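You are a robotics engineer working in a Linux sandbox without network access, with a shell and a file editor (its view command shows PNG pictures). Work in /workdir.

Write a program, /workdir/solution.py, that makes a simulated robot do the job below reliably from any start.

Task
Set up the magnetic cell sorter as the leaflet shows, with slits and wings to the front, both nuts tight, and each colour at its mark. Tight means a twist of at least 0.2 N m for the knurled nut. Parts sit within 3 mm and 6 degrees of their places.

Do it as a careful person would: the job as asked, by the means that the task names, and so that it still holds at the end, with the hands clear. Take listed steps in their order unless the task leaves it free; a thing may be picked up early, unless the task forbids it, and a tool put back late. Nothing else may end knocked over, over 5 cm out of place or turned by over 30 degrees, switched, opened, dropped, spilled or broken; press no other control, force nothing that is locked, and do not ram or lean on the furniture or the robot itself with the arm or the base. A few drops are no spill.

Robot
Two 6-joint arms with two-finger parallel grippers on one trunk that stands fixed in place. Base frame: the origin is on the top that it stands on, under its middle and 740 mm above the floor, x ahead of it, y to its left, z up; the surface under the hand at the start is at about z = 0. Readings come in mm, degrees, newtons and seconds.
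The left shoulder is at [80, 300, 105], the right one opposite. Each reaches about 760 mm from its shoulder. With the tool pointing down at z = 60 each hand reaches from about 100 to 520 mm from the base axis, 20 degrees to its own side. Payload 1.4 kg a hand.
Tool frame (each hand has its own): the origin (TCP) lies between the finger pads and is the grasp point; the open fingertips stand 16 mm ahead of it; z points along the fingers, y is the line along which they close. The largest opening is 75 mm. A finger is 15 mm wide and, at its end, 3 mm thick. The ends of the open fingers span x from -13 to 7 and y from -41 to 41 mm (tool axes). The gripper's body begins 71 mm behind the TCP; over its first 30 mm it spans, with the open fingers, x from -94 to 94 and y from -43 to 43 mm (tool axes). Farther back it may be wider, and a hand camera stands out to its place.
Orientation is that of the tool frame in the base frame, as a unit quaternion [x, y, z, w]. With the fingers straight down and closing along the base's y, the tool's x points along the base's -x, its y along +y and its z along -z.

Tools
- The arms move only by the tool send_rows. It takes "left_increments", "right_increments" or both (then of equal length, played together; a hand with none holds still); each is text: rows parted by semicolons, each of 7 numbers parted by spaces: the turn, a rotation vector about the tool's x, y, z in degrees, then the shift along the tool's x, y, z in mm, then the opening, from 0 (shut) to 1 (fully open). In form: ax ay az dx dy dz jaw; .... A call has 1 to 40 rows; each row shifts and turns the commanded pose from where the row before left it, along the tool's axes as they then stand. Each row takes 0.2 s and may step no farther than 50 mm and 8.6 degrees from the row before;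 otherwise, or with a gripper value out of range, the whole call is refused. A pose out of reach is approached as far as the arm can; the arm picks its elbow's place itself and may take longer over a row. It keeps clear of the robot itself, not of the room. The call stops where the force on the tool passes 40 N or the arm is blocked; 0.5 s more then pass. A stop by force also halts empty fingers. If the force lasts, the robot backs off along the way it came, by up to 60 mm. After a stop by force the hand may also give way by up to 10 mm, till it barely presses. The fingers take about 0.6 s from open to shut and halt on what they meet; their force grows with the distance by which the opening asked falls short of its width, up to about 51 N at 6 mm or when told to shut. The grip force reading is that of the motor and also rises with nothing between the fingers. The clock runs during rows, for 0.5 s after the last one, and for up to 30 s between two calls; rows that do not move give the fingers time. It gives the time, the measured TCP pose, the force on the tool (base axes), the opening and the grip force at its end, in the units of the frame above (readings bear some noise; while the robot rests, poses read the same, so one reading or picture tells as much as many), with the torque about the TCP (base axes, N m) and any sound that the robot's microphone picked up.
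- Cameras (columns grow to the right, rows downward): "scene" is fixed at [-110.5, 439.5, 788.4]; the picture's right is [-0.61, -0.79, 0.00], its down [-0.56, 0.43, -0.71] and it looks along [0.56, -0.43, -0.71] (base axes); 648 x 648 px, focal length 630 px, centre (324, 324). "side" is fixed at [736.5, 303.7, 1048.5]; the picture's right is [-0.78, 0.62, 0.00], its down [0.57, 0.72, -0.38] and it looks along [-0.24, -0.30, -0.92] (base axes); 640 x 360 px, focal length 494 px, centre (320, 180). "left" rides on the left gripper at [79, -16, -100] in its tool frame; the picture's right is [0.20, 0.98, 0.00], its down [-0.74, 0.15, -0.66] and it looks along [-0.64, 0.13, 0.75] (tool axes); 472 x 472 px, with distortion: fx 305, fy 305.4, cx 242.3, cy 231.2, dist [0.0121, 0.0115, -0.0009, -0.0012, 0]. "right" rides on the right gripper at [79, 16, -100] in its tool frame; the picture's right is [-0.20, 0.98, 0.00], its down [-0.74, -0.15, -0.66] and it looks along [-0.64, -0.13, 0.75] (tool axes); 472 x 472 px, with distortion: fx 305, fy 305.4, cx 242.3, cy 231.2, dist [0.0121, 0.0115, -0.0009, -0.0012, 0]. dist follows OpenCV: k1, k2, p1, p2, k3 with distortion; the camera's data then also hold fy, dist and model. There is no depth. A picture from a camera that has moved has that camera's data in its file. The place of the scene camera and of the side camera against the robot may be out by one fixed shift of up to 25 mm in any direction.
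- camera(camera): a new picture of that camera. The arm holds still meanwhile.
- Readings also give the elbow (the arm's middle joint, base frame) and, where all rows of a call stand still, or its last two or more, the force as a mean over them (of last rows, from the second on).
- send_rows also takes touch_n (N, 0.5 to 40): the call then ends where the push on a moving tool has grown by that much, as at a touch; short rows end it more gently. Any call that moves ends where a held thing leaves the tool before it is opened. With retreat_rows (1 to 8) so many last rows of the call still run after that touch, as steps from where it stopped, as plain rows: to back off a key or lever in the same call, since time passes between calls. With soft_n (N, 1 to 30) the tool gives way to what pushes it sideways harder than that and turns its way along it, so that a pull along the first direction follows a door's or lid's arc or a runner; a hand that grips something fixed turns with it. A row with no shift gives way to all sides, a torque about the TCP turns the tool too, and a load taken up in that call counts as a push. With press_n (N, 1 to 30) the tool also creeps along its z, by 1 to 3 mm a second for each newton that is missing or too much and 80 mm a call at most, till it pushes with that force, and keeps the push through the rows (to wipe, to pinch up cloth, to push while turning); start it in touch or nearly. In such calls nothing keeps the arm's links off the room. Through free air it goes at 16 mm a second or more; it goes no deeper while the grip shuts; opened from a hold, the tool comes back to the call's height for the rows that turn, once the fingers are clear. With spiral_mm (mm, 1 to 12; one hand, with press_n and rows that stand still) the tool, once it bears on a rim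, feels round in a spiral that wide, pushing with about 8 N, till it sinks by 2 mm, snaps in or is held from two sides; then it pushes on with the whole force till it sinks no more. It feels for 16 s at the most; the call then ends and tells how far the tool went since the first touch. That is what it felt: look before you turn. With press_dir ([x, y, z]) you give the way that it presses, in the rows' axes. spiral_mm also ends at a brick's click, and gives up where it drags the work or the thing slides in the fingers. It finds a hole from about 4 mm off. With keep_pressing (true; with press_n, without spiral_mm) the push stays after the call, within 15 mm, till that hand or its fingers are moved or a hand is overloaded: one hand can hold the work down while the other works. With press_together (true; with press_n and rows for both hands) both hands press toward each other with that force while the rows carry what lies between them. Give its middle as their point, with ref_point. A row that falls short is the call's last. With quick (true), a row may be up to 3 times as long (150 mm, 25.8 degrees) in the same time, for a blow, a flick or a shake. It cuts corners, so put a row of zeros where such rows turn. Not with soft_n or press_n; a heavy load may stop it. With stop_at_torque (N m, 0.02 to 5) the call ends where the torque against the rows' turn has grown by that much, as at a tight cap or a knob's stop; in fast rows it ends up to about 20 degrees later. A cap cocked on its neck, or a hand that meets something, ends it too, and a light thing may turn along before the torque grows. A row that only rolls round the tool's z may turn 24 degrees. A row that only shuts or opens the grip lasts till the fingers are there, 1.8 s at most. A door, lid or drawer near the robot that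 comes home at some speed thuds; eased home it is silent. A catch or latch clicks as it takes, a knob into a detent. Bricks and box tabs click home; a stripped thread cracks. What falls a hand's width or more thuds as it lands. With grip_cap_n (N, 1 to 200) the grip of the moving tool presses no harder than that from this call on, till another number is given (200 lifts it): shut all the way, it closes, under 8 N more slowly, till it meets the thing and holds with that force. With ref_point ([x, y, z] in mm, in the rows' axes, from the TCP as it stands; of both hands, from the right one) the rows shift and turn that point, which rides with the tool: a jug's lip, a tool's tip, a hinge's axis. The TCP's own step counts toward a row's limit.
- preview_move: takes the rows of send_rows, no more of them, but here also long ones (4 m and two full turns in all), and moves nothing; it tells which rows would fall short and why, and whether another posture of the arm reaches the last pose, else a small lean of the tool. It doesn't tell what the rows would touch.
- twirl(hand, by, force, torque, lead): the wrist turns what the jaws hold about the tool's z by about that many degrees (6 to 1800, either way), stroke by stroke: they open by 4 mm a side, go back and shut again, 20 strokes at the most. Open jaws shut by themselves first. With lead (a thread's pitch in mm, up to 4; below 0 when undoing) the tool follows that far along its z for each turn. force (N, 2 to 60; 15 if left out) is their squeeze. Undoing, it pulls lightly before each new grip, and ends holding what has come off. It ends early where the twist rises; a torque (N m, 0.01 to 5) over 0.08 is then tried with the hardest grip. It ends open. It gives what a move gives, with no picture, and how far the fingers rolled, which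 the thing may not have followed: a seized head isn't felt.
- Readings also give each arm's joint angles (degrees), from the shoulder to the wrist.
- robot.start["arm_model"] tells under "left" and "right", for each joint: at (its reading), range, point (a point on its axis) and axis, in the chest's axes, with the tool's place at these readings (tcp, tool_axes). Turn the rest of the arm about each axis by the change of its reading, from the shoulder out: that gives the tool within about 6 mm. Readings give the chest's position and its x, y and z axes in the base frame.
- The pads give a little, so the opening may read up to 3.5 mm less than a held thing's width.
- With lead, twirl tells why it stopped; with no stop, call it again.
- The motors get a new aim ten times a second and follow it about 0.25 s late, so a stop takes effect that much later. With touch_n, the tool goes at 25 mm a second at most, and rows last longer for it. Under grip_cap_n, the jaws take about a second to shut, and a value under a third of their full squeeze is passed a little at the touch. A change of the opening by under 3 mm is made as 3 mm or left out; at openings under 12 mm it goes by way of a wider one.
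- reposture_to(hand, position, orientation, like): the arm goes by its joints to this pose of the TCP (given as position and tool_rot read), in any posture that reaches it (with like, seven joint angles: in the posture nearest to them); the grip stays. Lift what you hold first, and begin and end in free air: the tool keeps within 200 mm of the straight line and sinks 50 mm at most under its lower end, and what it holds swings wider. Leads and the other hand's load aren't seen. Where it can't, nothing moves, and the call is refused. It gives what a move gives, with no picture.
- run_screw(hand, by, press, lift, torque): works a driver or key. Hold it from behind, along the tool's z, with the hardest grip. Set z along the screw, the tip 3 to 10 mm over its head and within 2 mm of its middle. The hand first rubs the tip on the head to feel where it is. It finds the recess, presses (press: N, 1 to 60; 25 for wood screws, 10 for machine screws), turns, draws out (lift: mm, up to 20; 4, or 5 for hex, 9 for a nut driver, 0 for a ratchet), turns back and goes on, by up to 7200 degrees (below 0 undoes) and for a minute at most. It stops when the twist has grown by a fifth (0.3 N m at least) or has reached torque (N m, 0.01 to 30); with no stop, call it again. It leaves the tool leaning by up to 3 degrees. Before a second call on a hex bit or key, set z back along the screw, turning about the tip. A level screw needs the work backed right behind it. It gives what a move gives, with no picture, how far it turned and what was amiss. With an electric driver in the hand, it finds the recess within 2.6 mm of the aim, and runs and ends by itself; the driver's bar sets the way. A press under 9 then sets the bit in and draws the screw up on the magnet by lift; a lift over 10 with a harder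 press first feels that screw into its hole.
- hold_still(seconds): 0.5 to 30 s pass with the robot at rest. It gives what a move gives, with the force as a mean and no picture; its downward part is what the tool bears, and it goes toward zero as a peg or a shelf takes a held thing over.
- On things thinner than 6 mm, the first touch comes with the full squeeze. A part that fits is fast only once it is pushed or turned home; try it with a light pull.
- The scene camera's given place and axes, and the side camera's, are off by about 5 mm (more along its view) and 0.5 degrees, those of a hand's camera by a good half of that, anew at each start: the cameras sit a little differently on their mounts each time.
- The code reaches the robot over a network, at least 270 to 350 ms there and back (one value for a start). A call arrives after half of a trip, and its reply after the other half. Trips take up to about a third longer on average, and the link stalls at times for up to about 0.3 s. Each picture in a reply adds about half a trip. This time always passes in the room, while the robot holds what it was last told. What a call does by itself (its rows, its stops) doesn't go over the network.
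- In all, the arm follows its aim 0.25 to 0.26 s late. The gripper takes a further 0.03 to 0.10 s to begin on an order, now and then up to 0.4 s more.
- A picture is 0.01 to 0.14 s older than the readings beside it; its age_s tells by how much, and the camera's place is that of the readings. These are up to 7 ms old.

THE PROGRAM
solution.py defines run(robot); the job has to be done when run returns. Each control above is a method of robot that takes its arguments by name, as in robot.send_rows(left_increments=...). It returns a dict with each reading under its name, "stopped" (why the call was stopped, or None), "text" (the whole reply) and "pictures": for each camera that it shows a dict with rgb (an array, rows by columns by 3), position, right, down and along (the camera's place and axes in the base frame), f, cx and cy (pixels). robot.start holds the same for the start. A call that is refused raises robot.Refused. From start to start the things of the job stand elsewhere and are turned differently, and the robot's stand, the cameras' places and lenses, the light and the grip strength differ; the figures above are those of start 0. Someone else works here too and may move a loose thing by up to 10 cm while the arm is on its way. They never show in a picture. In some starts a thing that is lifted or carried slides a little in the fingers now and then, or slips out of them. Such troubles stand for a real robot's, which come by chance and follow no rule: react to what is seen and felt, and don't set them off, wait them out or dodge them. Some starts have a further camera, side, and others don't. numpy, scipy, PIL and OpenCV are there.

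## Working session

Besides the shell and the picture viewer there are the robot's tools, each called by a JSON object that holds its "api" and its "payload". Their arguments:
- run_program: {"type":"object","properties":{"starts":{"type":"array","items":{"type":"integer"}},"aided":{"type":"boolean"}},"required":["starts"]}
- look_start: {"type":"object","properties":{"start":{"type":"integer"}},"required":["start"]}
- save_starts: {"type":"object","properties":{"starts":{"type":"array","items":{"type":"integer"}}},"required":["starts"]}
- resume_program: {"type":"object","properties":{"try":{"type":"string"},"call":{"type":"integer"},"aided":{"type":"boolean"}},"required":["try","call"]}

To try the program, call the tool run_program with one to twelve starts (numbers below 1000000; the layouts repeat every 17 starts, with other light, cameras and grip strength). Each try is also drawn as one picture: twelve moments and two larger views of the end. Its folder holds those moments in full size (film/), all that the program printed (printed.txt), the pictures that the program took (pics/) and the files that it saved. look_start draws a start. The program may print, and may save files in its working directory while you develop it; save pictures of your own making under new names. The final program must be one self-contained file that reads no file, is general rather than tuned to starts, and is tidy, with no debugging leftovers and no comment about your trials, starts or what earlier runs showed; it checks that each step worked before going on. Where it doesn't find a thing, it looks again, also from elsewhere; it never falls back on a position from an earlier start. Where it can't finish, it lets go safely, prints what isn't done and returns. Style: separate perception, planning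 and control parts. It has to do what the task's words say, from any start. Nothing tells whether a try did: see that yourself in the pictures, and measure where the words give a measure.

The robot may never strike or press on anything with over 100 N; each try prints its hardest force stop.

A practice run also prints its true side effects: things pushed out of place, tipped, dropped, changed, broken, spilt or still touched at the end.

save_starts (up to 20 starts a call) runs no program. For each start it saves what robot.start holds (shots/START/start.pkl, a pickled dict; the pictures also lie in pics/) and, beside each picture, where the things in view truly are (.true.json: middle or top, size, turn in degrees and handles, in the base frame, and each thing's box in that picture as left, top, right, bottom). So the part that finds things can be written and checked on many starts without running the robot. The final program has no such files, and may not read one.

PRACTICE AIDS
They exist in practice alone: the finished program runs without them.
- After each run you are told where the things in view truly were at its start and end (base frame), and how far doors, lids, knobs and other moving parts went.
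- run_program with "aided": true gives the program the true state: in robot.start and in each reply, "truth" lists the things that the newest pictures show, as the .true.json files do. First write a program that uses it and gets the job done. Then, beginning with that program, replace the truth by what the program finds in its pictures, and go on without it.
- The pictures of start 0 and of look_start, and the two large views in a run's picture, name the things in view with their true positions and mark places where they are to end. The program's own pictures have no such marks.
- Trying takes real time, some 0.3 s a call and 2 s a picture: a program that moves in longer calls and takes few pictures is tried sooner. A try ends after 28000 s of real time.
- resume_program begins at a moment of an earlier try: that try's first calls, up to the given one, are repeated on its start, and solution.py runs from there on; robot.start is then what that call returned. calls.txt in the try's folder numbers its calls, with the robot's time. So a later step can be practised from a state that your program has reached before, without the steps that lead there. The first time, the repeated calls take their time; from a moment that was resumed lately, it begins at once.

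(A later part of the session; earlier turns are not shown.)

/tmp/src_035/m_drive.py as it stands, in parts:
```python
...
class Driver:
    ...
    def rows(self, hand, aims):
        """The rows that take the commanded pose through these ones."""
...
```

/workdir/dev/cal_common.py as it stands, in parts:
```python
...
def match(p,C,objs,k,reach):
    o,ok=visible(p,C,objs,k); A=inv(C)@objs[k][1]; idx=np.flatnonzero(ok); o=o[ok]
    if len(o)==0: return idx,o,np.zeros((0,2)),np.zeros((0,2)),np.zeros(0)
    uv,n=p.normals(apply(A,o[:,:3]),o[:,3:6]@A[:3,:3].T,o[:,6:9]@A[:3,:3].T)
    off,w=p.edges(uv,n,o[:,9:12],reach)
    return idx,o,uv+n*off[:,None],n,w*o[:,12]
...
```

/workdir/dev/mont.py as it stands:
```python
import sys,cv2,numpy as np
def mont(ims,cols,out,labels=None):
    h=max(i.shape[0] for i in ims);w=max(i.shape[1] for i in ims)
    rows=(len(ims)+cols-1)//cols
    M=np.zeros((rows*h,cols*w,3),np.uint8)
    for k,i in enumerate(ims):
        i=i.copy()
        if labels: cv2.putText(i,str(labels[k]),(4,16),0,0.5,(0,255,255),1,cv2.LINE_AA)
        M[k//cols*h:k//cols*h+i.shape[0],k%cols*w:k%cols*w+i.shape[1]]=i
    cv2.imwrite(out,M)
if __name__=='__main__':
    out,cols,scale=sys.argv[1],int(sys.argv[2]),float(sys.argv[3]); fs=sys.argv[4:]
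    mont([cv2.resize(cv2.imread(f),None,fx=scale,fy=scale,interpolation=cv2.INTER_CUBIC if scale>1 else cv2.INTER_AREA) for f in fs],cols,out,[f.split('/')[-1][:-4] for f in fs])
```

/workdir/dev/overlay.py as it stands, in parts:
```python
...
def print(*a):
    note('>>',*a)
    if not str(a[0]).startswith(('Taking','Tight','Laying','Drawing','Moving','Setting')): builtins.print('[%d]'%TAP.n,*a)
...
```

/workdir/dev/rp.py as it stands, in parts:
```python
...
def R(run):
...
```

View /tmp/ends3.png

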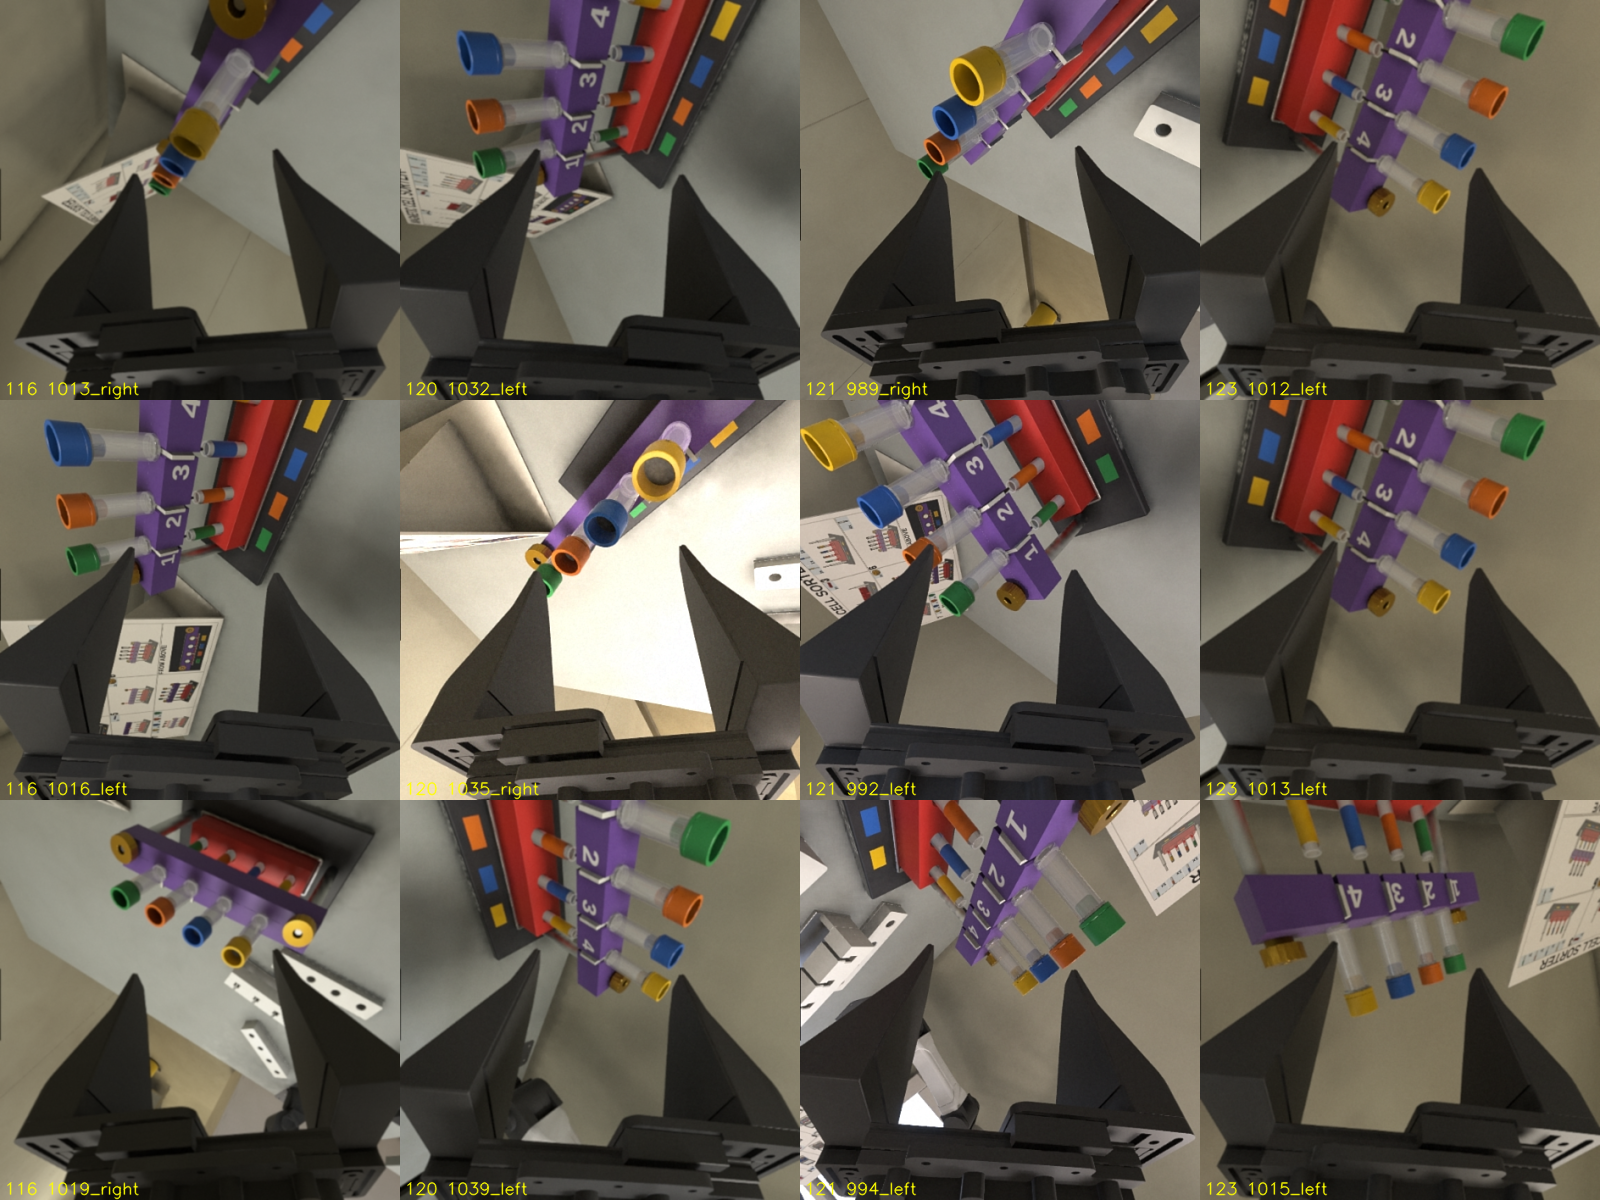

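```bash
cd /workdir && cat > /tmp/meas.py <<'E'
import numpy as np
# stand, rack, bar, tubes x4, columns x4, strainers x4, nut : (x,y,yaw) as reported at the end
D={112:[(430,175,157),(430,178,-22),(430,175,157),[(486,155),(449,171),(412,186),(375,200)],[(488,159,157),(451,175,157),(415,190,157),(378,207,158)],[(486,155),(449,169),(413,185),(377,202)],(335,203)],
113:[(447,20,-140),(446,22,-139),(447,20,-140),[(491,61),(461,35),(431,9),(400,-17)],[(427,14,-140),(458,39,-139),(488,64,-140),(396,-13,-140)],[(492,60),(461,35),(431,10),(400,-17)],(528,75)],
114:[(429,80,-131),(427,82,-131),(429,80,-131),[(467,128),(441,97),(414,66),(388,36)],[(384,41,-130),(410,70,-132),(436,100,-132),(463,131,-130)],[(467,128),(441,96),(414,66),(389,37)],(373,-1)],
115:[(359,-177,-6),(359,-179,-6),(360,-175,-7),[(300,-173),(339,-177),(379,-181),(419,-185)],[(300,-178,-7),(339,-181,-7),(379,-186,-7),(419,-190,-7)],[(301,-172),(340,-176),(380,-181),(420,-185)],(458,-177)],
116:[(409,-223,-177),(409,-221,-177),(409,-224,-177),[(470,-218),(430,-220),(389,-222),(349,-224)],[(429,-214,-176),(468,-211,-178),(389,-216,-177),(348,-218,-178)],[(469,-216),(429,-219),(389,-220),(349,-222)],(312,-239)],
117:[(344,-3,129),(347,-2,128),(344,-4,128),[(384,-49),(359,-18),(335,14),(309,45)],[(363,-15,129),(388,-45,129),(338,16,129),(313,48,128)],[(384,-49),(358,-18),(334,13),(310,45)],(275,67)],
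118:[(434,-47,-118),(432,-46,-118),(435,-47,-118),[(461,7),(442,-29),(423,-64),(404,-100)],[(437,-25,-119),(418,-60,-118),(400,-95,-118),(456,11,-118)],[(461,8),(441,-28),(422,-62),(404,-98)],(397,-138)],
119:[(379,57,-99),(377,57,-99),(380,57,-99),[(387,116),(381,76),(374,37),(368,-3)],[(362,0,-100),(368,39,-98),(375,79,-99),(382,117,-99)],[(387,117),(380,78),(373,39),(367,-1)],(405,152)],
120:[(418,-254,-151),(417,-252,-151),(419,-254,-151),[(469,-223),(434,-242),(399,-262),(364,-282)],[(432,-236,-151),(467,-217,-152),(397,-256,-151),(362,-276,-151)],[(469,-221),(434,-241),(400,-260),(364,-281)],(338,-311)],
121:[(491,19,-131),(490,20,-131),(491,18,-132),[(530,64),(503,35),(477,4),(450,-26)],[(445,-21,-132),(499,39,-132),(526,68,-131),(473,9,-132)],[(530,65),(503,36),(477,5),(449,-24)],(434,-62)],
122:[(403,-79,72),(405,-81,-108),(402,-79,72),[(386,-138),(400,-100),(412,-62),(425,-24)],[(392,-139,71),(405,-101,73),(429,-25,72),(417,-63,72)],[(388,-137),(400,-99),(413,-61),(424,-24)],(424,17)],
123:[(434,-310,174),(433,-308,174),(433,-310,173),[(494,-314),(453,-310),(413,-305),(373,-301)],[(414,-299,174),(494,-308,173),(455,-304,174),(375,-296,173)],[(494,-313),(454,-308),(414,-304),(374,-301)],(335,-309)]}
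X=np.array([-60,-20,20,60.])
for s,(st,ra,ba,tu,co,sr,nu) in D.items():
    L=lambda p:(complex(*p[:2])-complex(*st[:2]))*np.exp(-1j*np.radians(st[2]))
    e=[abs(L(ra)+2.5j),abs(L(ba)-.4j),max(abs(L(p)-x+2.5j) for p,x in zip(tu,X)),max(np.abs(L(p)-X+8j).min() for p in co),max(abs(L(p)-x+2.6j) for p,x in zip(sr,X)),np.abs(L(nu)-np.array([-98,98])-10.4j).min()]
    a=max([abs((ra[2]-st[2]+90)%180-90)]+[abs((p[2]-st[2]+180)%360-180) for p in [ba,*co]])
    print(s,'rack,bar,tube,col,strainer,nut mm',np.round(e,1),'deg',a)
E
python /tmp/meas.py
cat > /tmp/tq.py <<'E'
exec(open('/workdir/dev/rp.py').read())
import re
for d in sorted(glob.glob('/workdir/runs/034_*')):
    run=os.path.basename(d);L=R(run);log=open(d+'/log.txt').read().split('\n');out=[];start=None
    for l in log:
        m=re.match(r'\[(\d+) ',l)
        if 'Tightening' in l: start=int(m[1]);free=[]
        if 'wrench True' in l:
            n=int(m[1]);h='left' if 'left_increments' in L[n][1] else 'right'
            free=[]
            for k in range(start,n-12):
                kw,r=L[k][1],L[k][2];rows=kw.get(h+'_increments')
                if rows and r.get(h+'_gripper_width',99)<28 and rows.count(';')>5: free.append(r[h+'_torque'][2])
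            out.append('free median %.2f max %.2f, end %.2f'%(np.median(free),np.max(free),L[n][2][h+'_torque'][2]))
    print(run,out)
E
OMP_NUM_THREADS=1 python /tmp/tq.py
```

```text
112 rack,bar,tube,col,strainer,nut mm [1.2 0.4 1.6 1.2 1.7 1. ] deg 1
113 rack,bar,tube,col,strainer,nut mm [0.6 0.4 0.9 0.9 1.3 0.8] deg 1
114 rack,bar,tube,col,strainer,nut mm [0.4 0.4 1.2 1.1 1.4 0.5] deg 1
115 rack,bar,tube,col,strainer,nut mm [0.6 1.9 1.  2.  2.3 0.5] deg 1
116 rack,bar,tube,col,strainer,nut mm [0.5 0.6 1.4 1.  1.5 0.6] deg 1
117 rack,bar,tube,col,strainer,nut mm [1.2 0.8 1.6 1.6 1.8 0.8] deg 1
118 rack,bar,tube,col,strainer,nut mm [0.3 0.7 1.3 1.7 1.5 0.4] deg 1
119 rack,bar,tube,col,strainer,nut mm [0.6 0.6 1.8 1.6 1.4 0.4] deg 1
120 rack,bar,tube,col,strainer,nut mm [0.3 0.9 1.1 1.4 1.7 0.8] deg 1
121 rack,bar,tube,col,strainer,nut mm [1.1 0.8 2.5 2.3 1.9 0.6] deg 1
122 rack,bar,tube,col,strainer,nut mm [1.3 0.6 1.7 0.8 1.4 0.7] deg 1
123 rack,bar,tube,col,strainer,nut mm [1.4 1.  1.6 1.3 1.5 1.2] deg 1Traceback (most recent call last):
  File "/tmp/tq.py", line 15, in <module>
    print(run,out)
    ~~~~~^^^^^^^^^
  File "/workdir/dev/overlay.py", line 34, in print
    note('>>',*a)
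    ~~~~^^^^^^^^^
  File "/workdir/dev/overlay.py", line 32, in note
    def note(*a): builtins.print('[%d %.0fs]'%(TAP.n,TAP.t),*a,file=TAP.log)
                                               ^^^^^
AttributeError: 'NoneType' object has no attribute 'n'
```

View /workdir/runs/035_start114/film.png

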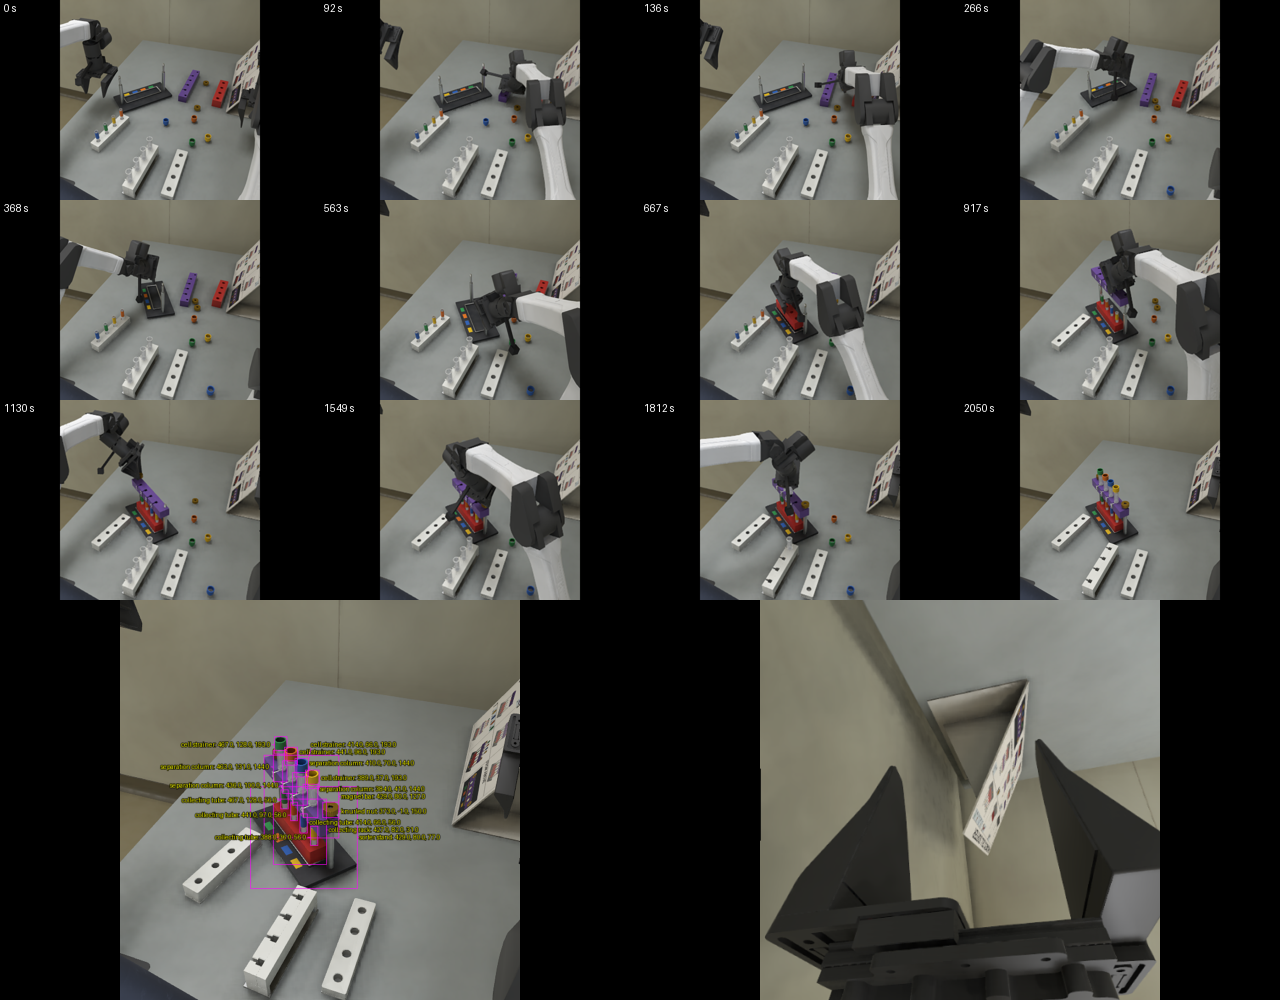

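```bash
cd /workdir && sed -i 's/    print(run,out)/    builtins.print(run,out)/' /tmp/tq.py && OMP_NUM_THREADS=1 python /tmp/tq.py; diff <(sed -n '/def torque/,$p' /tmp/src_034/o_handle.py) <(sed -n '/def torque/,$p' src/o_handle.py) && echo "tightening code unchanged"; cmp solution.py runs/035_start123/solution.py && echo "final = tested"; grep -n -i "trial\|debug\|start [0-9]\|TODO\|open(" solution.py | head; wc solution.py
```

```text
034_start102 ['free median 0.05 max 0.11, end 0.56', 'free median 0.07 max 0.27, end 0.63']
034_start103 ['free median 0.08 max 0.14, end 0.72', 'free median 0.07 max 0.14, end 0.61']
034_start104 ['free median 0.08 max 0.26, end 0.65', 'free median 0.07 max 0.15, end 0.62']
034_start106 ['free median 0.08 max 0.12, end 0.60', 'free median 0.09 max 0.19, end 0.76']
034_start108 ['free median 0.08 max 0.15, end 0.64', 'free median 0.07 max 0.16, end 0.65']
034_start92 ['free median 0.08 max 0.20, end 0.80', 'free median 0.07 max 0.12, end 0.66']
034_start93 ['free median 0.08 max 0.34, end 0.52', 'free median 0.05 max 0.10, end 0.83']
034_start94 ['free median 0.07 max 0.13, end 0.48', 'free median 0.06 max 0.14, end 0.58']
034_start95 ['free median 0.08 max 0.11, end 0.76']
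034_start96 ['free median 0.07 max 0.12, end 0.67', 'free median 0.06 max 0.14, end 0.76']
034_start97 ['free median 0.08 max 0.13, end 0.93', 'free median 0.06 max 0.13, end 0.65']
034_start98 ['free median 0.08 max 0.14, end 0.64', 'free median 0.08 max 0.13, end 0.64']
tightening code unchanged
final = tested
  3608  22014 184466 solution.py
```

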